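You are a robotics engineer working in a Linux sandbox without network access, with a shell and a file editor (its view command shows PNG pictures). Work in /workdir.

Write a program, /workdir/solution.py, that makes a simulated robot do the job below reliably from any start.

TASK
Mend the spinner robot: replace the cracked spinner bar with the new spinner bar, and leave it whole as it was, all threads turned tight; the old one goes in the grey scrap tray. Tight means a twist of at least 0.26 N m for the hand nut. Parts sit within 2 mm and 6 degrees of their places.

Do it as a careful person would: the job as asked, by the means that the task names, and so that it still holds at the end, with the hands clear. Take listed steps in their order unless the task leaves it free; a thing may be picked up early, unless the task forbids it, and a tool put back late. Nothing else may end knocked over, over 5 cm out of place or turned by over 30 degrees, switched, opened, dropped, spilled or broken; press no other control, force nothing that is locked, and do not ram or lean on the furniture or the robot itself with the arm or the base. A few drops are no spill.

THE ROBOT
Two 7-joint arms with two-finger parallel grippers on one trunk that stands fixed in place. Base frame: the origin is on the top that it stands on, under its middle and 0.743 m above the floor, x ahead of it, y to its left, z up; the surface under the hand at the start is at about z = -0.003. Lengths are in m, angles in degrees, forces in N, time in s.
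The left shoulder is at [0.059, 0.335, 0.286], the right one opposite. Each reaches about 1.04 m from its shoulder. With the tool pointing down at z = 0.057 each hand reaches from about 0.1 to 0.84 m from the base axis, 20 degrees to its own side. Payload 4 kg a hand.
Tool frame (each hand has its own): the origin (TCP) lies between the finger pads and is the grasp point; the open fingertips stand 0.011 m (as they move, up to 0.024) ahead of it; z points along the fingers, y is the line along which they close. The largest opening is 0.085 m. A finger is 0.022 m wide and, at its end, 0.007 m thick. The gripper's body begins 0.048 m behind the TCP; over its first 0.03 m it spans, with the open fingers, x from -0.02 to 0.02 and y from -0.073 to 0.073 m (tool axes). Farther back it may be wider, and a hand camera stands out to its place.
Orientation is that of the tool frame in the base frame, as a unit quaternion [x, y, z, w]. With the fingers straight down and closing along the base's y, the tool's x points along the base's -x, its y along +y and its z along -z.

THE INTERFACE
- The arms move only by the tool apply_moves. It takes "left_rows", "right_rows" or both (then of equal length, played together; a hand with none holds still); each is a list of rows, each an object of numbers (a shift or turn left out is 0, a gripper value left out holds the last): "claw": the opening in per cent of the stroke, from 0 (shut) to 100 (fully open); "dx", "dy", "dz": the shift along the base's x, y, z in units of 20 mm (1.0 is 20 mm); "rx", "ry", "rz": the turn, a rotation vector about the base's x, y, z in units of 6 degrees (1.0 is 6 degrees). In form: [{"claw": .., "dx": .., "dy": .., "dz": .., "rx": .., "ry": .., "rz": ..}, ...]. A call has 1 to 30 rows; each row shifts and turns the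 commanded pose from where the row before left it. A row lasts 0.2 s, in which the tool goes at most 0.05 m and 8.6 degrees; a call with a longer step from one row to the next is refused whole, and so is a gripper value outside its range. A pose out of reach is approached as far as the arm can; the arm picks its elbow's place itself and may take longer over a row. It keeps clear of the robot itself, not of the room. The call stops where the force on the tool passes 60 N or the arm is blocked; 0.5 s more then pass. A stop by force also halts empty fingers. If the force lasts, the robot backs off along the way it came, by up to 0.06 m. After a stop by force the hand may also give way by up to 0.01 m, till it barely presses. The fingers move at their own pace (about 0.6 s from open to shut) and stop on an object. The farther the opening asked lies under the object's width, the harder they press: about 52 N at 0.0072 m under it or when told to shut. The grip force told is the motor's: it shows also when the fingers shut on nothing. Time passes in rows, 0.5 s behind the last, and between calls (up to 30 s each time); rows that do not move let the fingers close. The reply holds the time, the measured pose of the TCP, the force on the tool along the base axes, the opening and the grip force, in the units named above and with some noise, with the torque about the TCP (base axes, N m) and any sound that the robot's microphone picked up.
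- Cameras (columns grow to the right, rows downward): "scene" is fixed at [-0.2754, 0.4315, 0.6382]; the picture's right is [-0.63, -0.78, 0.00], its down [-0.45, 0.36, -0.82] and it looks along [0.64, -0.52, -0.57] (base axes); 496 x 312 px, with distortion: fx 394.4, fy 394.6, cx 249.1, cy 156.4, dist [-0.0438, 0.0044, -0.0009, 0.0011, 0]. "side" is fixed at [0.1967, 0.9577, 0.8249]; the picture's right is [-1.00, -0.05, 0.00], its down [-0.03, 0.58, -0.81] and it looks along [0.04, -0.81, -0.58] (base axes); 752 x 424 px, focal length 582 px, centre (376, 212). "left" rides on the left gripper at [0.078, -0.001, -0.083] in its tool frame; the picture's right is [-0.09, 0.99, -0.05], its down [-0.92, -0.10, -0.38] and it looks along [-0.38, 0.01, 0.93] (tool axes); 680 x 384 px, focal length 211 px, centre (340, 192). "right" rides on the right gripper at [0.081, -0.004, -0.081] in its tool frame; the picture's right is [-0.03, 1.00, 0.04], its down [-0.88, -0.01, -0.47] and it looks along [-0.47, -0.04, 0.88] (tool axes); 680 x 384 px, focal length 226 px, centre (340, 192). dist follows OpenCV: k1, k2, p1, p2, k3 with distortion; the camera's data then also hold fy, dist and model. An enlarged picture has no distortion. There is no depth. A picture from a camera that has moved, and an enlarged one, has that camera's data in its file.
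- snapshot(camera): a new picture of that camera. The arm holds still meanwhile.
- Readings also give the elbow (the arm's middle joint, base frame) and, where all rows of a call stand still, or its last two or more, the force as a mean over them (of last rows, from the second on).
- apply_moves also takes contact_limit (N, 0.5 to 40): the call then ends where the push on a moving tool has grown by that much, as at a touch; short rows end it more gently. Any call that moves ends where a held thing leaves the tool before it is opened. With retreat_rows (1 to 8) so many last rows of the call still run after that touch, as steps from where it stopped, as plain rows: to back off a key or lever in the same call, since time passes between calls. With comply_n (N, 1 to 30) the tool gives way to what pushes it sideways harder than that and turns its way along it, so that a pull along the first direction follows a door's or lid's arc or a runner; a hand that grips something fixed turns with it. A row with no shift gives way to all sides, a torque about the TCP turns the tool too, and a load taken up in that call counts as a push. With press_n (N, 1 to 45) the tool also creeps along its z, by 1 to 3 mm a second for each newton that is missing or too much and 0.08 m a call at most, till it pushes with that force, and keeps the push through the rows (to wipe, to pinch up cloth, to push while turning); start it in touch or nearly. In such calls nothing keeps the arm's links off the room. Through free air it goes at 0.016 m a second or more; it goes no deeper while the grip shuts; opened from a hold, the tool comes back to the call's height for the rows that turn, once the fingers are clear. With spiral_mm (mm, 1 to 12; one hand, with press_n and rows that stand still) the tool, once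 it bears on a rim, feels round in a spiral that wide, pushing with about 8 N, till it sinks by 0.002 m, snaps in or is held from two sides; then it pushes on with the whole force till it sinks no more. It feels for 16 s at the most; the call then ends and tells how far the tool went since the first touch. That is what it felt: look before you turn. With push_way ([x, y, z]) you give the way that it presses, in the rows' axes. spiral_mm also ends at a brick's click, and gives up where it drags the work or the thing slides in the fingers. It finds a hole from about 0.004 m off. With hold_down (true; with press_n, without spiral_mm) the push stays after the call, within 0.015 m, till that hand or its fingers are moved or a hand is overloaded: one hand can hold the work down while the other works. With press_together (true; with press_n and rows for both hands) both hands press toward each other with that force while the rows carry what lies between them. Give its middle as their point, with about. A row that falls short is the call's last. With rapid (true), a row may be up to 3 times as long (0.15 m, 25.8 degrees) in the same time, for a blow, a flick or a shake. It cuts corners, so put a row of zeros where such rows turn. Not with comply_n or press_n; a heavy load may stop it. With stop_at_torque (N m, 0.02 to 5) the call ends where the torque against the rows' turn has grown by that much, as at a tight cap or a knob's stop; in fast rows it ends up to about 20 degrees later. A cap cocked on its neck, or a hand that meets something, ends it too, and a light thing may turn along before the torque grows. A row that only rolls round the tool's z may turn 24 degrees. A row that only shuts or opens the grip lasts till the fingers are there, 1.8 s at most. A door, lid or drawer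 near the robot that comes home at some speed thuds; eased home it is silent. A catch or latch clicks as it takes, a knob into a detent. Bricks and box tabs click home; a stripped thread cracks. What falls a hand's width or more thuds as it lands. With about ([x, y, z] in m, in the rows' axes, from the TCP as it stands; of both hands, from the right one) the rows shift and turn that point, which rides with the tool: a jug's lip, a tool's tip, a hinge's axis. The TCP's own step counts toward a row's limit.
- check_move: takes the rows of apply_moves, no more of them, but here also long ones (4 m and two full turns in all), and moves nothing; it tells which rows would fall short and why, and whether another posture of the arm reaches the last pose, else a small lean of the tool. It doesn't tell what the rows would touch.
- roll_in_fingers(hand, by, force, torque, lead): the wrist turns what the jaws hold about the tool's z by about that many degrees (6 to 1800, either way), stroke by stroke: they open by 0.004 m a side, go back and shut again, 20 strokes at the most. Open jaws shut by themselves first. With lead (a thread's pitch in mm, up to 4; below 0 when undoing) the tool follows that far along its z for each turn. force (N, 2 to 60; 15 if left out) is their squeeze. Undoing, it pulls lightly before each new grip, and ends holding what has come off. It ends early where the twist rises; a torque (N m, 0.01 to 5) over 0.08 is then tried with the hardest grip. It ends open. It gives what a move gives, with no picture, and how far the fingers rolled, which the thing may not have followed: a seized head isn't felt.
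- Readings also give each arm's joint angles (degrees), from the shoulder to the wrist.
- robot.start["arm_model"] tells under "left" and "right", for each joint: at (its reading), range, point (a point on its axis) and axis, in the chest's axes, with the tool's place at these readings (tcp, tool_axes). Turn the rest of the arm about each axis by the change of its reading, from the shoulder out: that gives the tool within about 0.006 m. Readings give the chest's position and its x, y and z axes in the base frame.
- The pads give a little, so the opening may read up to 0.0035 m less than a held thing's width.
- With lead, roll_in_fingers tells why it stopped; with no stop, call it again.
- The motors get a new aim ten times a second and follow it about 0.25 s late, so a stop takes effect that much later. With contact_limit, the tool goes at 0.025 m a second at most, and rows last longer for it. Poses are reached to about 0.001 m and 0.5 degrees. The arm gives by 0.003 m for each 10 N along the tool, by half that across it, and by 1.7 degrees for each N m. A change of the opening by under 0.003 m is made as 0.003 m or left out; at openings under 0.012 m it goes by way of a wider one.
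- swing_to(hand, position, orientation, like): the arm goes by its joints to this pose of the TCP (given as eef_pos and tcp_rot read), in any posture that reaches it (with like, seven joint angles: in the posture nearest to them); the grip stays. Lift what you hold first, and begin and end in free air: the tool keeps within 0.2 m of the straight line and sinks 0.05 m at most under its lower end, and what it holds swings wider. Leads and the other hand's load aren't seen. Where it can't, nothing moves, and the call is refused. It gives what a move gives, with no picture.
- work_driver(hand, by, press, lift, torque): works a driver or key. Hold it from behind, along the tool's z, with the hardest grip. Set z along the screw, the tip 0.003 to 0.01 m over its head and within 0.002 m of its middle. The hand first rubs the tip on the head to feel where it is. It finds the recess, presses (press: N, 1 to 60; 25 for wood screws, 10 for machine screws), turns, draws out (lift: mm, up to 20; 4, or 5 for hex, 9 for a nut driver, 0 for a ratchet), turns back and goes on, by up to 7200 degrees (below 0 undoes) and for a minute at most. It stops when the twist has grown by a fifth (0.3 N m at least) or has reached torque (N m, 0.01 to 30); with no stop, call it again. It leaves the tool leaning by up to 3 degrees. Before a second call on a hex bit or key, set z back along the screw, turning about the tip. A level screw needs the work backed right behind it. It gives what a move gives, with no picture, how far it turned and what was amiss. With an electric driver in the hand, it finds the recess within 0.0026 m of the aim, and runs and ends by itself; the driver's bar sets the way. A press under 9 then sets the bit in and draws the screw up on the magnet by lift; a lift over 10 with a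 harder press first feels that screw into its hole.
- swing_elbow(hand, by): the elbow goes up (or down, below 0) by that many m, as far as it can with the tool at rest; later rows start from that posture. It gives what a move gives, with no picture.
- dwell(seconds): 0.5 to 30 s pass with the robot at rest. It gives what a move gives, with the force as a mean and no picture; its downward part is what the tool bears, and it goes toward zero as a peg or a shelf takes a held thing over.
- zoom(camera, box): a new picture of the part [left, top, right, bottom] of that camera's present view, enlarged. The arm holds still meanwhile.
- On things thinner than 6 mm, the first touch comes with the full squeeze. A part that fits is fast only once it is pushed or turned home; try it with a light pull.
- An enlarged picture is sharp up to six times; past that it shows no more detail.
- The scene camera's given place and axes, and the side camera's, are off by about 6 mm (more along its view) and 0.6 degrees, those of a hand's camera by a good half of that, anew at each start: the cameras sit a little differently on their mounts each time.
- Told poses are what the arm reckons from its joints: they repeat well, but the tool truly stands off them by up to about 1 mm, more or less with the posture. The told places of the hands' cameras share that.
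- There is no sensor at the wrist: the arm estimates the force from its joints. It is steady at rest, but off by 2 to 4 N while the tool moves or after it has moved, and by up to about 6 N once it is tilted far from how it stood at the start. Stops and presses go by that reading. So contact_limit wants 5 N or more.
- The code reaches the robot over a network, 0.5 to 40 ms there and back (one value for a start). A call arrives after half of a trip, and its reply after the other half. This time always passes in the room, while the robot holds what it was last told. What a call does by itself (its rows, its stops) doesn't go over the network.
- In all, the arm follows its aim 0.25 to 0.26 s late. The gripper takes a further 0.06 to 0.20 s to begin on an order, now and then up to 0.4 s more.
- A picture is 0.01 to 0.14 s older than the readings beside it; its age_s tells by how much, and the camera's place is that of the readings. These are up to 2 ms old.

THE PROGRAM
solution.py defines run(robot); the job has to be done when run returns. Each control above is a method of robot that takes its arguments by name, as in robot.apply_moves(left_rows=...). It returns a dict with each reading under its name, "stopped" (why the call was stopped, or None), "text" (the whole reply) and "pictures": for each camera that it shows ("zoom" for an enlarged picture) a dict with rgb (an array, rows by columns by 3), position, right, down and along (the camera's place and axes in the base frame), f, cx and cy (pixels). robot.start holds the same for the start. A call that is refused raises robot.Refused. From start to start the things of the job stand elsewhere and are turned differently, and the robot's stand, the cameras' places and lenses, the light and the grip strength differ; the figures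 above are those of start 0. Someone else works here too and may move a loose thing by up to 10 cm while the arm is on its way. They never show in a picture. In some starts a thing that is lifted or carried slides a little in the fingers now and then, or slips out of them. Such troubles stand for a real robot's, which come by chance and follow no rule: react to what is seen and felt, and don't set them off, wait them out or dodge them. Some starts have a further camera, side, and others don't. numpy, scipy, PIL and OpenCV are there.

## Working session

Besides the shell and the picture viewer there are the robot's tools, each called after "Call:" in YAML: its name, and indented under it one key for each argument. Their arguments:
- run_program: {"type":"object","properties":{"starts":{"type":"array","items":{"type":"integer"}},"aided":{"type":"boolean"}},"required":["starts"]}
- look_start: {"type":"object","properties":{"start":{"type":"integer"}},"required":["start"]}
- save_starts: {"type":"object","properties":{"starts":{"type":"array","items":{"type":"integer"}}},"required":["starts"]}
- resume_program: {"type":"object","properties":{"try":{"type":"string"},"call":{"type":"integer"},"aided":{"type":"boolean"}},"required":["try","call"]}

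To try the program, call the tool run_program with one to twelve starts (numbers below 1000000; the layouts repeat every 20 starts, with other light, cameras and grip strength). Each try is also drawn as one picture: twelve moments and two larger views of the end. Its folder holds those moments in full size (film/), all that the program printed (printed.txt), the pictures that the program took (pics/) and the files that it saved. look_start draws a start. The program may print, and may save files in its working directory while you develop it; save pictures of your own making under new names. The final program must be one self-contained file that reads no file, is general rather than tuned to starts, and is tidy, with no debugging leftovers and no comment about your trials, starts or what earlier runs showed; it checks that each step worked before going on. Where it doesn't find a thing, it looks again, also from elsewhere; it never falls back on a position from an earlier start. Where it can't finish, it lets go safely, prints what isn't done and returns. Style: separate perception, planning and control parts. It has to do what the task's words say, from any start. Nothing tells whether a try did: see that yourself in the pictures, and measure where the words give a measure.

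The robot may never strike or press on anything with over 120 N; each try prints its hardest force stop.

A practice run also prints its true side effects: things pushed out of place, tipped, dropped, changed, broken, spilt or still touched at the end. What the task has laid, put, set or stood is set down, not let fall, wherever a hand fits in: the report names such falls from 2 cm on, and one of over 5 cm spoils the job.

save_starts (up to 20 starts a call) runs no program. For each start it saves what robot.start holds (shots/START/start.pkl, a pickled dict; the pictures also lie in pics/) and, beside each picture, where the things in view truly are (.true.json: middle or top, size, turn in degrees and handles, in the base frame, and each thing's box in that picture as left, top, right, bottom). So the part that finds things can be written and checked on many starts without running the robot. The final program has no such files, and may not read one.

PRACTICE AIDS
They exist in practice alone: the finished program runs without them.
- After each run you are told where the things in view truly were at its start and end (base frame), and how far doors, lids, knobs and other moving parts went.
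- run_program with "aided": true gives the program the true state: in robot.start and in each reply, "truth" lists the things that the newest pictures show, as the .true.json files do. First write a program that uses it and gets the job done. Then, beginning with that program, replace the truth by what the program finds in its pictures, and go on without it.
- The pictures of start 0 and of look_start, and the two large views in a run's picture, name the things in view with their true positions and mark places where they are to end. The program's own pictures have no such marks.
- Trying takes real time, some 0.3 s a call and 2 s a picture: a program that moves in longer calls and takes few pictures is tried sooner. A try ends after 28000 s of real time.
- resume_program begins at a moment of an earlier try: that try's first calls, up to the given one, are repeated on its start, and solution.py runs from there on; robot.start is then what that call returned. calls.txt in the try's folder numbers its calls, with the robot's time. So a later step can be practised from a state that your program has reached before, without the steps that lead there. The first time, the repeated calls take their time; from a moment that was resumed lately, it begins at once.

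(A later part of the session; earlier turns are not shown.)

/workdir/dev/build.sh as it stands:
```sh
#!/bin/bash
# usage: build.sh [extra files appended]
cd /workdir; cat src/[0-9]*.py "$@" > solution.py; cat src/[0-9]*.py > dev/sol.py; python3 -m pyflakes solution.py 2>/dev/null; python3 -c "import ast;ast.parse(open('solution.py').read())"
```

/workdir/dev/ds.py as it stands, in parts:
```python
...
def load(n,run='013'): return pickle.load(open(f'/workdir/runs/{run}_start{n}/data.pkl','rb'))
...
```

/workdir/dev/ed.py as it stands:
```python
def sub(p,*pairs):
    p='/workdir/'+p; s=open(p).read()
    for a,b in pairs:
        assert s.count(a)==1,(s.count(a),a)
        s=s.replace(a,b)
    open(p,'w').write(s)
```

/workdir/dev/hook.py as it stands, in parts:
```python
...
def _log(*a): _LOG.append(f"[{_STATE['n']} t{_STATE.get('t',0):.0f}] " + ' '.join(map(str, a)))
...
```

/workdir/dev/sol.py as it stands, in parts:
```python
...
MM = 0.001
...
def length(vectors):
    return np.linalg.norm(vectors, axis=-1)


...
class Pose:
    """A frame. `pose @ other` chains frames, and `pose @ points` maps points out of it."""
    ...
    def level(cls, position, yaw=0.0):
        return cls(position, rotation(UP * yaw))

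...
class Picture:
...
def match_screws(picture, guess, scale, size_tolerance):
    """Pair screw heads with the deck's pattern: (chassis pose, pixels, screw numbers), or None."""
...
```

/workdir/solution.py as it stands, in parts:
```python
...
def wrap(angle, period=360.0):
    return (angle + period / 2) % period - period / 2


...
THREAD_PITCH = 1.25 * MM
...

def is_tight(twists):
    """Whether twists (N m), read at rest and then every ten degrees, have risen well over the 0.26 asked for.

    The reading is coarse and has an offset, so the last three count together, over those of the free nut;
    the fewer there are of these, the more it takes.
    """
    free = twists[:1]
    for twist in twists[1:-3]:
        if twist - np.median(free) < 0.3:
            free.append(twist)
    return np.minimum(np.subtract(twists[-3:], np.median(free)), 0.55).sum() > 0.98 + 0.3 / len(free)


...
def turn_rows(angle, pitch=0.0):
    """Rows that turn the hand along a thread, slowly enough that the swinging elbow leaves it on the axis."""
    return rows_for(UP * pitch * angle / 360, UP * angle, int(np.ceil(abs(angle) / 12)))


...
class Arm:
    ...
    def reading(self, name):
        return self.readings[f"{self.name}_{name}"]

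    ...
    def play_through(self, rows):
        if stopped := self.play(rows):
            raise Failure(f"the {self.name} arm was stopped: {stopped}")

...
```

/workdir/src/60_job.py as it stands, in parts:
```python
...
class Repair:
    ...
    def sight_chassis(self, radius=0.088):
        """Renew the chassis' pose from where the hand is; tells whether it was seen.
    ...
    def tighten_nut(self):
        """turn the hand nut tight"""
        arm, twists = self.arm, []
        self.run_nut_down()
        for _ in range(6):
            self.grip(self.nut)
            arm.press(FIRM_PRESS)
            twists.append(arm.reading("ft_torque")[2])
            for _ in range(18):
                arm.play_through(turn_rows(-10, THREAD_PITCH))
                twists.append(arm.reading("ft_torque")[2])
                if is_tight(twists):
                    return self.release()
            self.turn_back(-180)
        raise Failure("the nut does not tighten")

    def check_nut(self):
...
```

View /workdir/runs/028_start412/film.png

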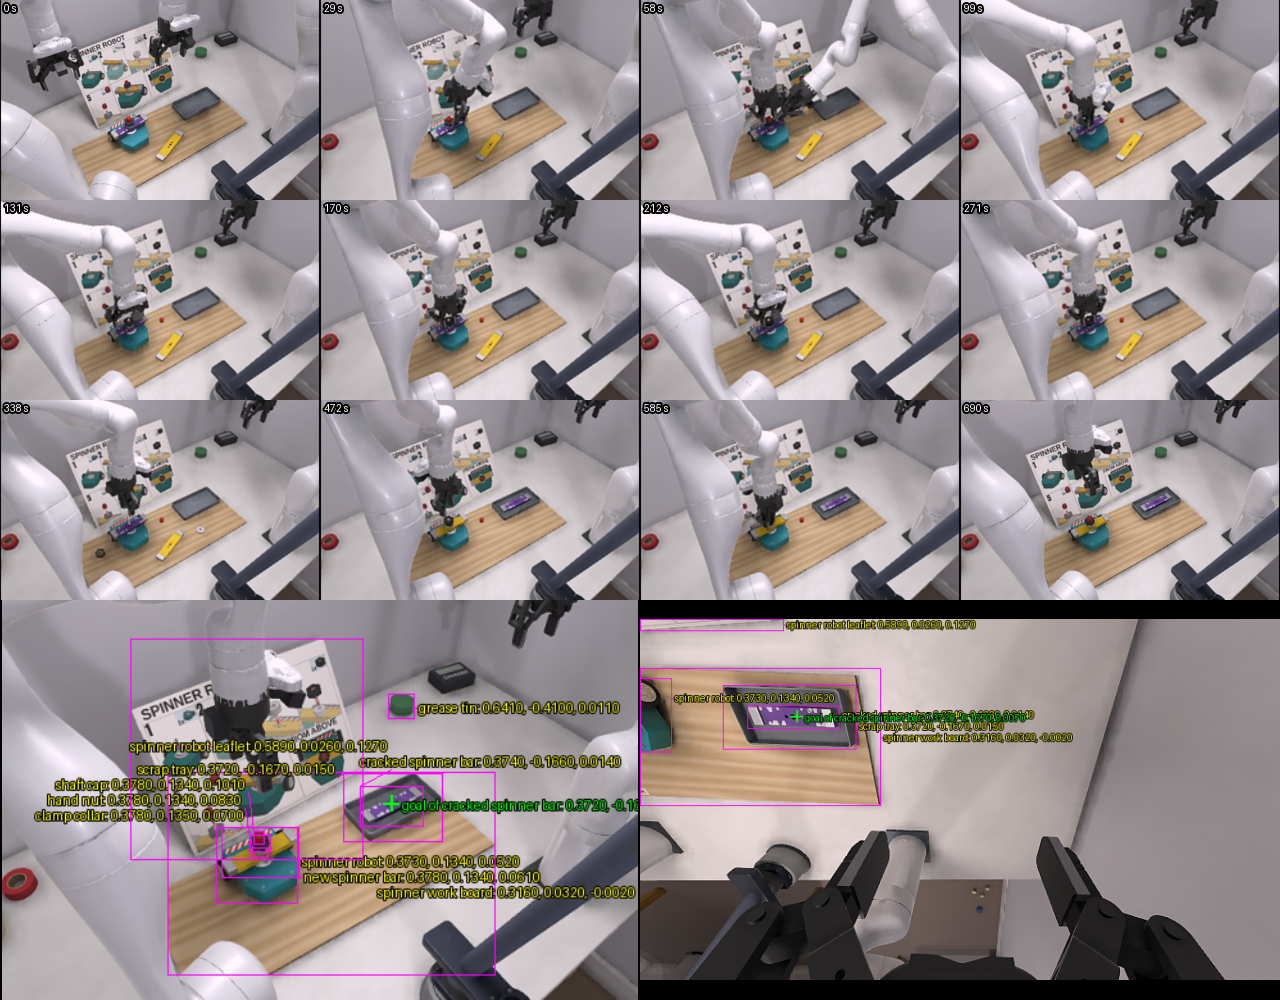

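View /workdir/runs/028_start559/film.png

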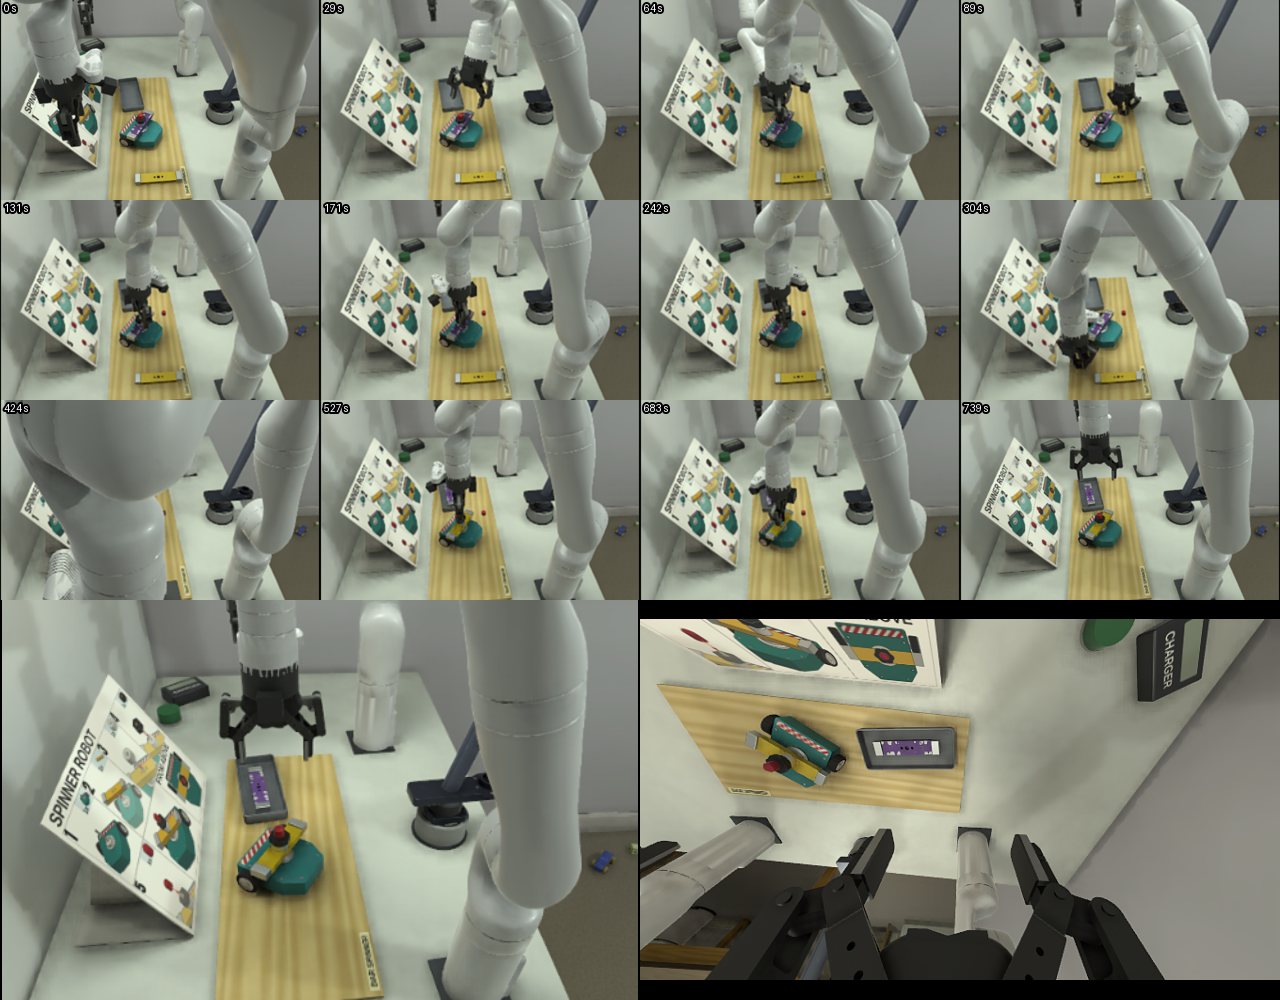

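View /workdir/runs/028_start454/film.png

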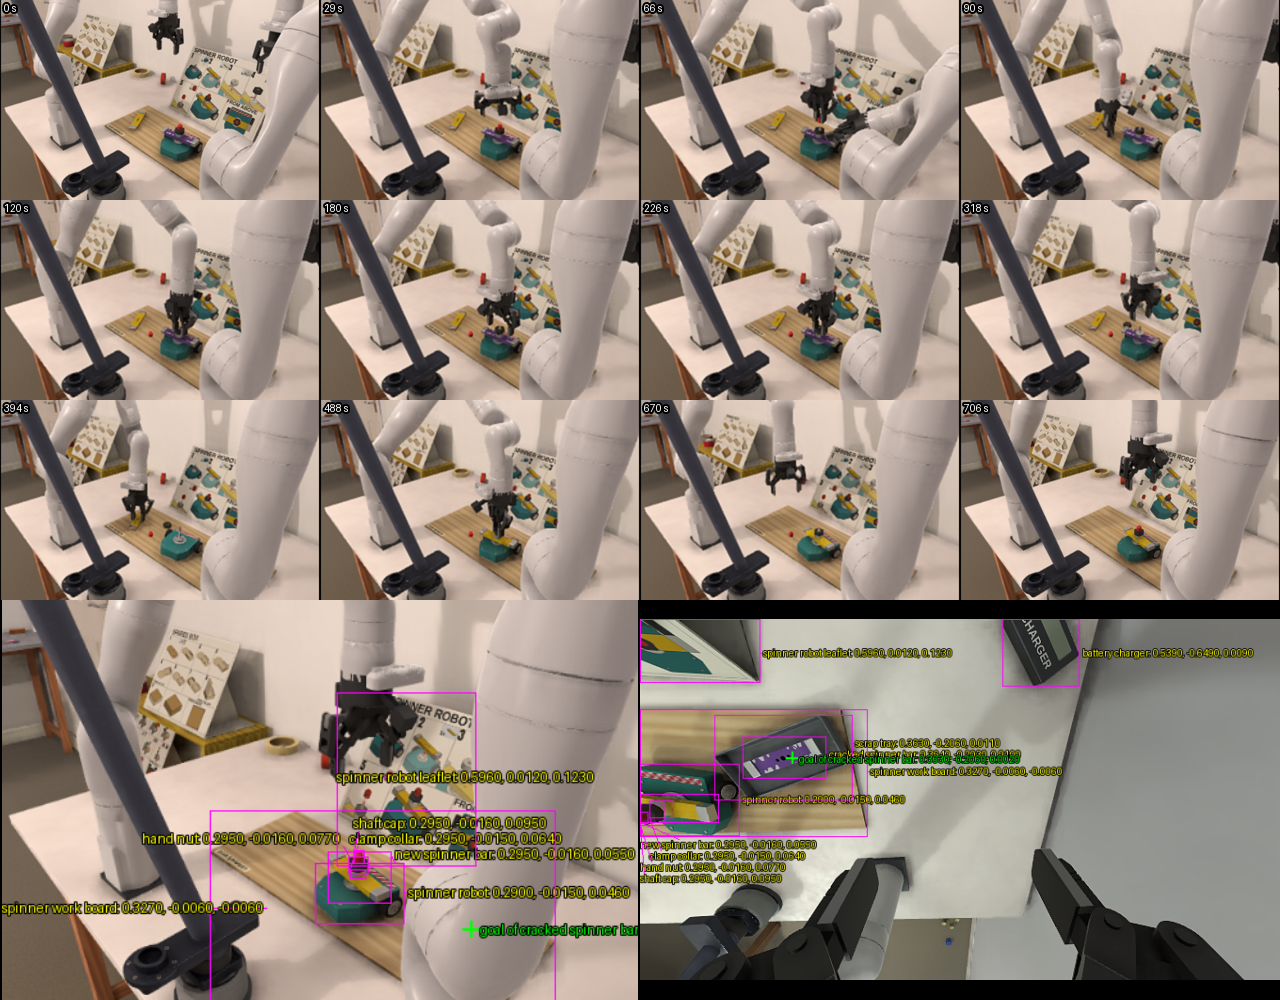

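```bash
cd /workdir; ls runs/028_start454; tail -150 runs/028_start454/calls.txt | cut -c1-200; cat dev/hook.py
```

```text
calls.txt
film
film.png
pics
printed.txt
solution.py
354 537.9 s zoom
355 539.2 s apply_moves
356 543.0 s apply_moves
357 547.7 s apply_moves
358 547.7 s zoom
359 548.4 s apply_moves
360 549.9 s apply_moves
361 553.6 s apply_moves
362 558.3 s apply_moves
363 558.3 s zoom
364 559.5 s apply_moves
365 563.2 s apply_moves
366 567.9 s apply_moves
367 567.9 s zoom
368 568.7 s apply_moves
369 569.8 s apply_moves
370 569.8 s zoom
371 569.8 s zoom
372 570.9 s apply_moves
373 572.5 s apply_moves
374 573.5 s apply_moves
375 574.4 s apply_moves
376 578.1 s apply_moves
377 582.8 s apply_moves
378 582.8 s zoom
379 583.5 s apply_moves
380 584.6 s apply_moves
381 588.3 s apply_moves
382 593.0 s apply_moves
383 593.0 s zoom
384 594.2 s apply_moves
385 594.2 s zoom
386 594.3 s zoom
387 595.5 s apply_moves
388 597.2 s apply_moves
389 598.2 s apply_moves
390 600.0 s apply_moves
391 601.3 s apply_moves
392 602.0 s apply_moves
393 602.7 s apply_moves
394 603.4 s apply_moves
395 604.1 s apply_moves
396 604.8 s apply_moves
397 605.6 s apply_moves
398 606.3 s apply_moves
399 607.0 s apply_moves
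400 607.8 s apply_moves
401 608.5 s apply_moves
402 609.2 s apply_moves
403 609.9 s apply_moves
404 610.6 s apply_moves
405 611.3 s apply_moves
406 612.0 s apply_moves
407 612.7 s apply_moves
408 613.4 s apply_moves
409 614.1 s apply_moves
410 619.2 s apply_moves
411 619.2 s zoom
412 621.5 s apply_moves
413 622.8 s apply_moves
414 623.5 s apply_moves
415 624.2 s apply_moves
416 624.9 s apply_moves
417 625.6 s apply_moves
418 626.3 s apply_moves
419 627.0 s apply_moves
420 627.7 s apply_moves
421 628.4 s apply_moves
422 629.1 s apply_moves
423 629.8 s apply_moves
424 630.5 s apply_moves
425 631.2 s apply_moves
426 631.9 s apply_moves
427 632.6 s apply_moves
428 633.3 s apply_moves
429 634.0 s apply_moves
430 634.8 s apply_moves
431 635.5 s apply_moves
432 640.8 s apply_moves
433 640.8 s zoom
434 641.5 s apply_moves
435 643.5 s apply_moves
436 644.8 s apply_moves
437 645.5 s apply_moves
438 646.2 s apply_moves
439 647.0 s apply_moves
440 647.6 s apply_moves
441 648.4 s apply_moves
442 649.1 s apply_moves
443 649.8 s apply_moves
444 650.5 s apply_moves
445 651.2 s apply_moves
446 652.0 s apply_moves
447 652.7 s apply_moves
448 653.4 s apply_moves
449 654.1 s apply_moves
450 654.8 s apply_moves
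451 655.5 s apply_moves
452 656.2 s apply_moves
453 656.9 s apply_moves
454 657.6 s apply_moves
455 659.5 s apply_moves
456 660.8 s apply_moves
457 661.7 s apply_moves
458 661.7 s zoom
459 663.1 s apply_moves
460 663.1 s zoom
461 664.3 s apply_moves
462 665.2 s apply_moves
463 665.2 s zoom
464 666.2 s apply_moves
465 669.8 s apply_moves
466 669.8 s zoom
467 670.9 s apply_moves
468 672.2 s apply_moves
469 672.2 s zoom
470 673.4 s apply_moves
471 674.9 s apply_moves
472 675.8 s apply_moves
473 677.3 s apply_moves
474 678.6 s apply_moves
475 680.1 s apply_moves
476 681.6 s apply_moves
477 682.6 s apply_moves
478 682.6 s zoom
479 682.6 s zoom
480 684.2 s apply_moves
481 685.3 s apply_moves
482 687.1 s apply_moves
483 688.2 s apply_moves
484 689.3 s apply_moves
485 690.6 s apply_moves
486 691.5 s apply_moves
487 691.6 s zoom
488 692.7 s apply_moves
489 693.6 s apply_moves
490 695.5 s apply_moves
491 696.8 s apply_moves
492 697.5 s apply_moves
493 698.2 s apply_moves
494 699.1 s apply_moves
495 700.0 s apply_moves
496 700.0 s zoom
497 701.1 s apply_moves
498 701.1 s zoom
499 702.3 s apply_moves
500 703.2 s apply_moves
501 703.2 s zoom
502 704.8 s apply_moves
503 705.7 s apply_moves


# ---------------------------------------------------------------- development hook
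import pickle, sys, traceback
np.set_printoptions(precision=1, suppress=True, linewidth=200)
_LOG, _PICS, _FITS, _STATE = [], [], [], {'n': 0, 'job': None}
def _ps(p): return f'{p.position*1000} y{p.yaw:.1f} l{p.lean[:2]}'
def _log(*a): _LOG.append(f"[{_STATE['n']} t{_STATE.get('t',0):.0f}] " + ' '.join(map(str, a)))
def _who():
    f = sys._getframe(2); out = []
    while f:
        if f.f_code.co_name[0] not in '_<' and f.f_code.co_name != 'run' and f.f_globals is globals(): out.append(f.f_code.co_name)
        f = f.f_back
    return '<'.join(out[:4])
_call = Arm.call
def _call2(self, control, **a):
    r = _call(self, control, **a); _STATE['n'] += 1; _STATE['t'] = r.get('t', _STATE.get('t', 0))
    if control in ('zoom', 'snapshot'):
        d = dict(list(r['pictures'].values())[0]); d['rgb'] = cv2.imencode('.png', d['rgb'])[1]; j = _STATE['job']
        _PICS.append(dict(d, n=_STATE['n'], arm=self.name, truth=r.get('truth'), hand=(self.hand.position, self.hand.axes), error=self.camera_error, who=_who(),
                          chassis=j.chassis and (j.chassis.position, j.chassis.axes), scale=j.scale))
    else:
        _log('   ', self.name[0], _who(), _ps(self.hand), 'F', self.reading('contact_force'), 'Tz', self.reading('ft_torque')[2], 'gap', self.gap, 'J', np.round(self.reading('joint angles')).astype(int), (r['stopped'] or '')[:150], r.get('heard') or '')
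    return r
Arm.call = _call2
_fit = fit
def fit(pictures, part, guess, freedom, **k):
    pose, sup = _fit(pictures, part, guess, freedom, **k)
    _FITS.append(dict(pics=[len(_PICS) - len(pictures) + i for i in range(len(pictures))], part=part.name, guess=(guess.position, guess.axes), pose=(pose.position, pose.axes), support=sup, who=_who(), freedom=freedom))
    _log('fit', _who(), part.name, _ps(pose), 'sup %.2f' % sup); return pose, sup
def _wrap(name):
    f = getattr(Repair, name)
    def _g(self, *a, **k):
        _STATE['job'] = self; before = self.in_hand; held = self.held
        try: r = f(self, *a, **k)
        except Exception as e: _log('EXC', name, repr(e)); raise
        if name == 'sight_chassis': _log('chassis', r, _ps(self.chassis))
        elif name == 'measure_held': _log('held', self.held.name, _ps(before), '->', _ps(self.in_hand))
        elif name == 'sight_nut': _log('nut', _ps(r))
        elif name == 'check_seated': _log('seated', a[0].name, _ps(self.seat_of(a[0]).inverse @ a[0].pose))
        elif name == 'put_on_shaft': _log('put', held.name, _ps(self.seat_of(held).inverse @ held.pose))
        elif name == 'calibrate_camera': _log('cal', r, self.arm.camera_error, _ps(self.chassis), round(self.scale, 4))
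        else: _log('done', name)
        return r
    _g.__name__ = name; _g.__doc__ = f.__doc__; setattr(Repair, name, _g)
for _n in list(vars(Repair)):
    if _n in ('survey', 'sight_chassis', 'measure_held', 'sight_nut', 'check_seated', 'put_on_shaft', 'calibrate_camera', 'scrap_old_bar', 'tighten_nut') or _n.startswith(('remove_', 'fit_')): _wrap(_n)
_run = run
def run(robot):
    try: _run(robot)
    finally:
        open('log.txt', 'w').write('\n'.join(_LOG) + '\n'); pickle.dump((_PICS, _FITS), open('data.pkl', 'wb'))
```

```bash
cd /workdir; cp solution.py dev/clean_028.py; dev/build.sh dev/hook.py; cat dev/tight.py; cat dev/lg.sh
```

```text
import re,sys,glob,numpy as np
np.set_printoptions(precision=2,suppress=True,linewidth=200)
for pre in sys.argv[1:]:
  for f in sorted(glob.glob(f'/workdir/runs/{pre}*/log.txt')):
    T=[];yaw=None;y0=y1=None;F=None;pull=0;push=0
    for l in open(f):
        m=re.search(r'\] chassis True .* y(\S+) l',l)
        if m:
            yaw=float(m[1])
            if T and y1 is None: y1=yaw
        if re.search(r' (play<)?play_through<tighten_nut',l):
            T.append(float(re.search(r'Tz (\S+)',l)[1])); y0=yaw; y1=None; F=re.search(r' F \[([^\]]*)\]',l)[1].split(', ')[2]
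        if 'press<push_cap' in l: push=max(push,float(re.search(r' F \[([^\]]*)\]',l)[1].split(', ')[2]))
    if len(T)>5 and y1 is not None: print(f.split('/')[-2],len(T),np.array(T[-5:])-np.median(T[:-4]),'turn %.1f'%(y1-y0),'F',F,'cap',push)
#!/bin/bash
# lg.sh run from to [grep]
awk -v a=$2 -v b=$3 '{n=substr($1,2)+0; if(n>=a&&n<=b)print}' /workdir/runs/$1/log.txt | grep -E "${4:-.}" | sed -E 's/J \[[^]]*\]//; s/play<//; s/stopped in row ([0-9]+) \((left|right) hand\):/STOP\1/; s/the force on the tool changed by as much.*/touch/; s/ +/ /g' | cut -c1-${W:-170}
```

Call:
run_program:
  starts: [454,585]

```text
start 454: the program ran to its end; ended at 699 s after 495 calls; force stops 0; side effects: none; picture: runs/029_start454/film.png
truly, at the start (base frame, m): spinner robot middle [0.299, -0.013, 0.046], turned -82.0 degrees; new spinner bar middle [0.322, 0.226, 0.006], turned 29.0 degrees; clamp collar middle [0.303, -0.012, 0.064], turned -82.0 degrees; hand nut middle [0.303, -0.012, 0.077], turned -82.0 degrees; shaft cap middle [0.303, -0.012, 0.095], turned -82.0 degrees; cracked spinner bar middle [0.303, -0.012, 0.055], turned -82.0 degrees; grey scrap tray top [0.362, -0.205, 0.002], turned 108.0 degrees; spinner robot leaflet middle [0.596, 0.012, 0.123], turned -94.0 degrees; scrap tray middle [0.362, -0.205, 0.011], turned 108.0 degrees; insulating tape roll middle [0.69, 0.431, 0.02], turned -147.0 degrees; spinner work board middle [0.326, -0.004, -0.006], turned -91.0 degrees
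truly, at the end (base frame, m): spinner robot middle [0.3, -0.015, 0.046], turned -84.0 degrees; new spinner bar middle [0.304, -0.015, 0.055], turned 97.0 degrees; clamp collar middle [0.305, -0.014, 0.064], turned -90.0 degrees; hand nut middle [0.304, -0.014, 0.077], turned 17.0 degrees; shaft cap middle [0.304, -0.014, 0.095], turned 6.0 degrees; cracked spinner bar middle [0.363, -0.202, 0.01], turned -73.0 degrees; grey scrap tray top [0.362, -0.206, 0.002], turned 108.0 degrees; spinner work board middle [0.327, -0.005, -0.006], turned -91.0 degrees; scrap tray middle [0.362, -0.206, 0.011], turned 108.0 degrees; spinner robot leaflet middle [0.596, 0.012, 0.123], turned -94.0 degrees; battery charger middle [0.539, -0.649, 0.009], turned -144.0 degrees
The spinner robot is mended.

start 585: the program ran to its end; ended at 724 s after 511 calls; force stops 0; side effects: none; picture: runs/029_start585/film.png
truly, at the start (base frame, m): spinner robot middle [0.264, 0.0, 0.054], turned -78.0 degrees; new spinner bar middle [0.183, 0.199, 0.012], turned 58.0 degrees; clamp collar middle [0.269, 0.001, 0.072], turned -78.0 degrees; hand nut middle [0.269, 0.001, 0.085], turned -78.0 degrees; shaft cap middle [0.269, 0.001, 0.103], turned -78.0 degrees; cracked spinner bar middle [0.269, 0.001, 0.062], turned -78.0 degrees; grey scrap tray top [0.353, -0.214, 0.008], turned 101.0 degrees; spinner robot leaflet middle [0.578, 0.006, 0.128], turned -91.0 degrees; scrap tray middle [0.353, -0.214, 0.017], turned 101.0 degrees; spinner work board middle [0.303, -0.009, 0.0], turned -88.0 degrees
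truly, at the end (base frame, m): spinner robot middle [0.266, -0.003, 0.054], turned -80.0 degrees; new spinner bar middle [0.271, -0.003, 0.062], turned 100.0 degrees; clamp collar middle [0.272, -0.003, 0.072], turned -81.0 degrees; hand nut middle [0.271, -0.002, 0.085], turned -79.0 degrees; shaft cap middle [0.271, -0.002, 0.103], turned 10.0 degrees; cracked spinner bar middle [0.356, -0.212, 0.016], turned -79.0 degrees; grey scrap tray top [0.356, -0.219, 0.008], turned 101.0 degrees; spinner work board middle [0.304, -0.011, 0.0], turned -88.0 degrees; scrap tray middle [0.356, -0.219, 0.017], turned 101.0 degrees; spinner robot leaflet middle [0.578, 0.006, 0.128], turned -91.0 degrees; grease tin middle [0.648, -0.453, 0.014], turned -30.0 degrees
The spinner robot is mended.
```

```bash
cd /workdir; ls runs/028_start454/pics | head -8; ls runs/028_start454/pics | wc -l; cat runs/028_start454/pics/$(ls runs/028_start454/pics | grep json | tail -1); echo; python3 dev/tight.py 029; grep ' cal ' runs/029_*/log.txt
```

```text
000_left.json
000_left.png
000_right.json
000_right.png
000_scene.json
000_scene.png
000_side.json
000_side.png
230
{"position": [0.2723, -0.0977, 0.2227], "right": [-0.9497, 0.3133, -0.0035], "down": [0.2869, 0.8738, 0.3927], "along": [0.1261, 0.3719, -0.9197], "f": 1301.6, "cx": 310.0, "cy": -50.3, "age_s": 0.083}
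029_start454 50 [0.08 0.1  0.23 0.32 0.56] turn -0.5 F 35.1 cap 10.0
029_start585 42 [0.06 0.07 0.4  0.52 0.89] turn -1.9 F 40.6 cap 26.2
runs/029_start454/log.txt:[19 t32] cal True [ 0.4  4.4  0.7 -0.   0.2 -0.2] [303.3 -11.7  37.3] y-82.4 l[0. 0.] 0.974
runs/029_start585/log.txt:[19 t33] cal True [-0.6  2.9 -1.6 -0.2 -0.1  0.1] [269.3   0.7  44. ] y-77.6 l[0. 0.] 1.0023
runs/029_start585/log.txt:[249 t395] cal True [ 0.7 -1.9  0.4 -0.1 -0.1 -0.2] [269.6  -0.3  43.7] y-77.6 l[0. 0.] 1.0023
```

```bash
cd /workdir; cat > dev/track.py <<'E'
import sys,glob,json,numpy as np
sys.path.insert(0,'/workdir/dev')
from sol import *
from PIL import Image
np.set_printoptions(precision=1,suppress=True)
def track(run,err,pos,yaw,scale):
    ch=Pose.level(np.array(pos)*MM,yaw); last=None
    for f in sorted(glob.glob(f'/workdir/runs/{run}/pics/*zoom*.json')):
        d=json.load(open(f)); d['rgb']=np.array(Image.open(f[:-5]+'.png').convert('RGB'))
        m=match_screws(Picture(d,np.array(err)),ch,scale,0.02)
        if m and len(m[2])>=2 and length(m[0].position-ch.position)<0.02 and abs(m[0].yaw-ch.yaw)<30:
            ch=m[0]
            if last is None or abs(ch.yaw-last.yaw)>0.7 or length(ch.position-last.position)>1.5*MM:
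                print(f.split('/')[-1],ch.position*1000,'%.1f'%ch.yaw,len(m[2])); last=ch
    print('last',f)
track('028_start454',[0.4,4.4,0.7,0,0.2,-0.2],[303.3,-11.7,37.3],-82.4,0.974)
track('028_start585',[-0.6,2.9,-1.6,-0.2,-0.1,0.1],[269.3,0.7,44],-77.6,1.0023)
E
python3 dev/track.py; for r in 454 585; do grep -E 'zoom|snap' runs/028_start$r/calls.txt | awk '{printf "%d:%s@%d ", NR,$1,$2}'; echo; done
```

```text
009_zoom.json [303.5 -11.7  37.3] -82.4 4
257_zoom.json [304.5 -12.9  37.3] -82.7 2
359_zoom.json [293.6 -14.2  37.3] -81.7 3
372_zoom.json [294.6 -13.9  37.3] -82.5 3
457_zoom.json [295.9 -15.3  37.3] -82.8 3
505_zoom.json [294.4 -15.6  37.3] -102.0 6
last /workdir/runs/028_start454/pics/549_zoom.json
009_zoom.json [269.1   1.   44. ] -77.6 5
176_zoom.json [269.6  -0.4  44. ] -77.7 4
276_zoom.json [264.6  -1.6  44. ] -78.0 6
278_zoom.json [266.8  -4.3  44. ] -77.9 6
281_zoom.json [269.1  -4.   44. ] -77.9 6
285_zoom.json [274.7  -1.3  44. ] -77.9 6
287_zoom.json [274.3   0.5  44. ] -77.9 6
304_zoom.json [268.8  -5.1  44. ] -77.9 3
335_zoom.json [269.9  -0.3  44. ] -77.7 5
378_zoom.json [260.9  -1.3  44. ] -76.1 2
473_zoom.json [261.3  -2.8  44. ] -76.3 3
510_zoom.json [261.   -3.2  44. ] -87.8 6
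last /workdir/runs/028_start585/pics/557_zoom.json
1:4@19 2:7@22 3:9@23 4:11@25 5:13@27 6:15@28 7:17@30 8:19@32 9:22@39 10:25@49 11:31@58 12:43@74 13:45@76 14:46@76 15:49@82 16:51@84 17:60@99 18:61@99 19:70@111 20:71@111 21:78@124 22:82@134 23:86@144 24:91@155 25:93@156 26:94@156 27:101@169 28:105@179 29:109@189 30:114@199 31:116@201 32:117@201 33:124@214 34:128@223 35:133@234 36:137@243 37:140@245 38:141@245 39:148@258 40:153@269 41:157@279 42:159@280 43:160@280 44:167@288 45:173@294 46:175@296 47:176@296 48:179@301 49:181@305 50:190@318 51:196@324 52:198@327 53:199@327 54:203@331 55:212@345 56:218@351 57:220@355 58:221@355 59:224@359 60:225@359 61:235@376 62:237@385 63:240@388 64:249@400 65:250@400 66:258@413 67:260@414 68:263@416 69:266@419 70:269@422 71:278@432 72:279@432 73:287@444 74:289@445 75:292@447 76:295@450 77:298@453 78:307@463 79:308@463 80:318@477 81:322@479 82:323@479 83:330@492 84:334@502 85:339@513 86:343@523 87:346@525 88:347@525 89:354@537 90:358@547 91:363@558 92:367@567 93:370@569 94:371@569 95:378@582 96:383@593 97:385@594 98:386@594 99:411@619 100:433@640 101:458@661 102:460@663 103:463@665 104:466@669 105:469@672 106:478@682 107:479@682 108:487@691 109:496@700 110:498@701 111:501@703 
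1:4@19 2:7@22 3:9@23 4:11@25 5:13@27 6:15@28 7:17@30 8:19@32 9:22@40 10:25@50 11:31@58 12:43@75 13:45@77 14:46@77 15:49@84 16:58@101 17:59@101 18:68@112 19:69@112 20:76@125 21:80@135 22:85@146 23:89@155 24:91@157 25:92@157 26:99@170 27:103@179 28:107@189 29:112@199 30:114@201 31:115@201 32:122@214 33:126@223 34:131@234 35:135@243 36:138@245 37:139@245 38:146@259 39:151@269 40:155@279 41:157@280 42:158@280 43:165@289 44:171@295 45:173@297 46:174@297 47:177@302 48:179@306 49:188@319 50:194@325 51:196@328 52:197@328 53:201@333 54:210@345 55:216@352 56:218@355 57:219@355 58:222@360 59:223@360 60:233@377 61:237@389 62:239@391 63:241@393 64:243@394 65:245@396 66:247@398 67:249@400 68:253@408 69:256@410 70:265@421 71:266@421 72:274@434 73:276@435 74:279@437 75:283@446 76:286@449 77:295@460 78:296@460 79:305@473 80:307@474 81:310@476 82:313@479 83:316@482 84:325@492 85:326@493 86:336@506 87:339@510 88:342@514 89:343@514 90:350@527 91:354@537 92:359@548 93:363@558 94:366@559 95:367@559 96:374@573 97:378@582 98:383@593 99:387@603 100:390@605 101:391@605 102:398@619 103:400@620 104:401@620 105:426@645 106:449@667 107:462@679 108:464@680 109:467@682 110:470@687 111:473@689 112:482@703 113:483@703 114:491@711 115:503@722 116:505@724 117:508@726 
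```

```bash
cd /workdir; python3 dev/tight.py 022 023 024 025 026 027 029; W=200 dev/lg.sh 029_start454 380 460 'tighten|chassis|nut ' | cut -c1-150 | awk 'NR<8 || NR%4==0 || NR>60'
```

```text
022_start1 50 [0.   0.07 0.15 0.38 0.73] turn -1.1 F 34.0 cap 13.6
022_start10 35 [0.   0.04 0.14 0.65 0.66] turn -1.1 F 43.6 cap 17.0
022_start11 31 [-0.1   0.04  0.22  0.33  0.47] turn -0.4 F 40.6 cap 14.4
022_start12 32 [-0.03  0.06  0.27  0.39  0.71] turn -0.9 F 37.5 cap 6.3
022_start13 43 [-0.08  0.16  0.29  0.24  0.49] turn -0.4 F 37.0 cap 18.9
022_start14 32 [-0.13  0.02  0.11  0.4   0.43] turn -0.6 F 37.6 cap 20.2
022_start15 27 [0.02 0.04 0.27 0.26 0.63] turn -0.4 F 35.1 cap 8.7
022_start16 26 [-0.19  0.01  0.1   0.32  0.49] turn -0.1 F 38.3 cap 22.1
023_start17 28 [-0.05 -0.02  0.28  0.37  0.52] turn -3.8 F 30.0 cap 12.3
023_start18 35 [0.03 0.19 0.19 0.27 0.64] turn -1.5 F 33.2 cap 12.4
023_start19 28 [0.03 0.17 0.14 0.28 0.42] turn -0.8 F 39.5 cap 21.4
023_start22 26 [-0.02  0.14  0.19  0.44  0.54] turn 0.1 F 36.8 cap 54.6
023_start23 41 [-0.06  0.01  0.19  0.29  0.52] turn 0.0 F 33.5 cap 13.9
023_start25 43 [-0.01 -0.15 -0.07  0.96  0.87] turn -5.5 F 40.7 cap 53.8
023_start29 44 [ 0.04 -0.01  0.35  0.48  0.71] turn -1.4 F 31.8 cap 12.0
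023_start4 32 [0.09 0.12 0.06 0.49 0.66] turn -0.5 F 31.3 cap 17.0
023_start6 29 [ 0.05 -0.02  0.15  0.58  0.76] turn -1.9 F 35.8 cap 22.2
023_start8 29 [ 0.04  0.27 -0.11  0.64  0.55] turn -2.7 F 38.3 cap 24.7
024_start141 32 [-0.22 -0.01  0.24  0.24  0.54] turn -0.7 F 35.6 cap 24.9
024_start162 26 [0.08 0.2  0.11 0.39 0.56] turn -0.3 F 35.8 cap 19.7
024_start183 42 [0.21 0.16 0.27 0.18 0.38] turn -2.7 F 25.4 cap 17.7
024_start204 34 [0.16 0.12 0.2  0.45 0.92] turn -8.1 F 34.6 cap 23.8
024_start225 23 [0.03 0.05 0.06 0.39 0.64] turn -0.7 F 35.3 cap 12.1
024_start246 29 [-0.03  0.08 -0.03  0.56  0.66] turn -4.0 F 35.3 cap 8.7
024_start267 42 [ 0.26 -0.01  0.12  0.49  0.58] turn -0.8 F 39.5 cap 15.3
024_start288 29 [0.14 0.17 0.05 0.59 0.67] turn -8.4 F 33.2 cap 25.8
024_start309 44 [0.05 0.19 0.36 0.12 0.54] turn -4.6 F 28.3 cap 18.3
024_start330 52 [ 0.01 -0.09  0.18  0.23  0.56] turn -0.7 F 43.6 cap 16.0
024_start351 31 [0.03 0.12 0.22 0.46 0.59] turn -0.9 F 36.1 cap 27.6
025_start0 41 [0.09 0.11 0.18 0.49 0.76] turn -0.9 F 35.8 cap 18.3
025_start3 42 [ 0.03 -0.01  0.31  0.51  0.8 ] turn -0.4 F 32.6 cap 38.2
025_start5 59 [0.15 0.17 0.18 0.44 0.59] turn -1.2 F 42.6 cap 40.8
025_start7 42 [0.1  0.1  0.24 0.44 0.65] turn -0.9 F 41.5 cap 34.3
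025_start8 46 [ 0.05 -0.14  0.22  0.43  0.55] turn -1.2 F 30.0 cap 24.1
026_start2 45 [-0.06 -0.02  0.25  0.28  0.49] turn -0.5 F 37.3 cap 24.8
029_start454 50 [0.08 0.1  0.23 0.32 0.56] turn -0.5 F 35.1 cap 10.0
029_start585 42 [0.06 0.07 0.4  0.52 0.89] turn -1.9 F 40.6 cap 26.2
[381 t592] chassis True [304.3 -13.7 37.3] y-83.1 l[0. 0.]
[382 t592] fit sight_nut<run_nut_down<tighten_nut<attempt nut [304.3 -13.7 71.4] y-83.1 l[-0. -0.] sup 0.88
[384 t596] l feel_to<reach_round<sight_nut [304.8 -13.8 93.6] y-23.0 l[ 0.2 -0.2] F [-2.3, -0.1, 1.1] Tz 0.09 gap 0.0471 
[385 t596] nut [-0. -0. 34.1] y0.0 l[ 0. -0.]
[386 t598] l grip<tighten_nut<attempt [304. -13.8 90.9] y-23.0 l[ 0.2 -0. ] F [-1.4, 0.1, 1.3] Tz 0.04 gap 0.0307 
[387 t599] l press<tighten_nut<attempt [304.1 -13.9 90.9] y-23.0 l[ 0.2 -0. ] F [-6.9, 8.8, 37.8] Tz 0.04 gap 0.0307 
[388 t600] l play_through<tighten_nut<attempt [304.1 -13.9 90.9] y-33.2 l[ 0.1 -0.1] F [-8.3, 7.8, 38.5] Tz 0.14 gap 0.0307 
[389 t600] l play_through<tighten_nut<attempt [304.2 -14. 90.8] y-42.8 l[ 0.1 -0.1] F [-8.2, 7.5, 37.9] Tz 0.04 gap 0.0307 
[393 t603] l play_through<tighten_nut<attempt [304.4 -14.1 90.7] y-82.8 l[-0.1 -0.2] F [-4.5, 6.8, 38.1] Tz 0.15 gap 0.0307 
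[397 t606] l play_through<tighten_nut<attempt [304.5 -14.2 90.8] y-122.9 l[-0.2 -0.1] F [-4.4, 6.2, 38.5] Tz 0.12 gap 0.0307 
[401 t609] l play_through<tighten_nut<attempt [304.7 -14.4 90.7] y-163.2 l[-0.2 0.1] F [-3.6, 7.1, 39.1] Tz 0.07 gap 0.0307 
[405 t612] l play_through<tighten_nut<attempt [304.8 -15. 90.4] y156.8 l[-0.2 0.2] F [-2.6, 6.8, 40.3] Tz 0.09 gap 0.0307 
[409 t620] l press<tighten_nut<attempt [304. -13.7 90.4] y-23.3 l[0. 0.2] F [-6.0, 7.6, 33.9] Tz 0.01 gap 0.0307 
[413 t623] l play_through<tighten_nut<attempt [304.4 -13.7 90.3] y-63.2 l[0.2 0. ] F [-4.7, 8.5, 34.4] Tz 0.03 gap 0.0307 
[417 t626] l play_through<tighten_nut<attempt [304.7 -13.8 90.1] y-103.1 l[ 0.2 -0. ] F [-3.8, 5.4, 35.1] Tz 0.1 gap 0.0307 
[421 t629] l play_through<tighten_nut<attempt [305. -14.1 90. ] y-143.0 l[ 0. -0.1] F [-3.1, 6.0, 35.4] Tz -0.01 gap 0.0307 
[425 t632] l play_through<tighten_nut<attempt [305.2 -14.8 90.1] y177.0 l[-0. -0.2] F [-1.7, 5.3, 36.2] Tz 0.0 gap 0.0307 
[429 t638] chassis True [303.8 -13.5 37.3] y-83.2 l[0. 0.]
[433 t643] l play_through<tighten_nut<attempt [303.9 -13.9 89. ] y-33.0 l[-0.1 0.1] F [-6.8, 8.0, 38.2] Tz 0.19 gap 0.0307 
[437 t646] l play_through<tighten_nut<attempt [304.1 -14. 89.1] y-73.3 l[-0. 0.2] F [-5.7, 7.5, 37.8] Tz 0.15 gap 0.0307 
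[441 t648] l play_through<tighten_nut<attempt [304.2 -14.2 88.9] y-113.3 l[0.1 0.1] F [-6.0, 5.8, 37.7] Tz 0.03 gap 0.0307 
[442 t649] l play_through<tighten_nut<attempt [304.2 -14.2 88.9] y-123.1 l[0.1 0.1] F [-5.3, 5.1, 37.7] Tz 0.18 gap 0.0307 
[443 t650] l play_through<tighten_nut<attempt [304.2 -14.3 88.9] y-132.9 l[0.1 0. ] F [-5.4, 6.6, 39.0] Tz 0.19 gap 0.0307 
[444 t650] l play_through<tighten_nut<attempt [304.2 -14.3 88.9] y-142.7 l[0.1 0. ] F [-5.2, 6.1, 37.4] Tz 0.32 gap 0.0307 
[445 t651] l play_through<tighten_nut<attempt [304.2 -14.3 88.9] y-152.3 l[0.1 0. ] F [-3.5, 6.9, 41.0] Tz 0.42 gap 0.0307 
[446 t652] l play_through<tighten_nut<attempt [304.2 -14.5 88.9] y-162.3 l[ 0.1 -0.1] F [-3.7, 5.0, 35.1] Tz 0.65 gap 0.0307 
[447 t654] l release<tighten_nut<attempt [304.1 -12.9 88.8] y-163.1 l[ 0.1 -0.1] F [-0.8, -2.2, -0.5] Tz 0.04 gap 0.0471 
[448 t655] done tighten_nut
[450 t656] chassis True [304.2 -14.1 37.3] y-83.7 l[0. 0.]
[452 t657] fit measure<measure_on_shaft<check_seated<check_nut nut [304.4 -14.1 70.7] y-102.9 l[ 0.1 -0. ] sup 0.98
[455 t659] fit measure<measure_on_shaft<check_seated<check_nut nut [304.4 -14.2 69.6] y-102.7 l[0.1 0.4] sup 0.90
[455 t659] seated nut [ 0.1 0.2 -0.4] y-19.0 l[-0.4 0.1]
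```

```bash
cd /workdir; grep -l "def is_tight" src/*; python3 - <<'E'
import sys; sys.path.insert(0,'dev')
from ed import sub
import glob
f=[p for p in glob.glob('src/*.py') if 'def is_tight' in open(p).read()][0]
sub(f,('def is_tight(twists):','def is_tight(twists, drags_chassis):'),
('''    the fewer there are of these, the more it takes.
''','''    the fewer there are of these, the more it takes. Once the nut drags the pressed chassis round, the twist
    can rise no further, and one reading over the mark is enough.
'''),
('''    return np.minimum(np.subtract(twists[-3:], np.median(free)), 0.55).sum() > 0.98 + 0.3 / len(free)
''','''    rises = np.subtract(twists[-3:], np.median(free))
    return rises.max() > 0.26 if drags_chassis else np.minimum(rises, 0.55).sum() > 0.98 + 0.3 / len(free)
'''))
sub('src/60_job.py',('''            twists.append(arm.reading("ft_torque")[2])
            for _ in range(18):
                arm.play_through(turn_rows(-10, THREAD_PITCH))
                twists.append(arm.reading("ft_torque")[2])
                if is_tight(twists):
''','''            twists.append(arm.reading("ft_torque")[2])
            self.sight_chassis()
            yaw = self.chassis.yaw
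            for _ in range(18):
                arm.play_through(turn_rows(-10, THREAD_PITCH))
                twists.append(arm.reading("ft_torque")[2])
                self.sight_chassis()
                if is_tight(twists, drags_chassis=wrap(yaw - self.chassis.yaw) > 4):
'''))
E
cat > dev/x5.py <<'E'


_is_tight = is_tight
def is_tight(twists, drags_chassis):
    _log('tight', twists[-1], 'drag', drags_chassis, 'rule', _is_tight(twists, False))
    return (drags_chassis and _is_tight(twists, True)) or twists[-1] > 1.25
E
dev/build.sh dev/hook.py dev/x5.py; grep -n -A16 'def is_tight' solution.py | head -20
```

```text
src/35_perception2.py
549:def is_tight(twists, drags_chassis):
550-    """Whether twists (N m), read at rest and then every ten degrees, have risen well over the 0.26 asked for.
551-
552-    The reading is coarse and has an offset, so the last three count together, over those of the free nut;
553-    the fewer there are of these, the more it takes. Once the nut drags the pressed chassis round, the twist
554-    can rise no further, and one reading over the mark is enough.
555-    """
556-    free = twists[:1]
557-    for twist in twists[1:-3]:
558-        if twist - np.median(free) < 0.3:
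559-            free.append(twist)
560-    rises = np.subtract(twists[-3:], np.median(free))
561-    return rises.max() > 0.26 if drags_chassis else np.minimum(rises, 0.55).sum() > 0.98 + 0.3 / len(free)
562-
563-
564-# ======================================================================================
565-# Planning
--
1446:def is_tight(twists, drags_chassis):
1447-    _log('tight', twists[-1], 'drag', drags_chassis, 'rule', _is_tight(twists, False))
```

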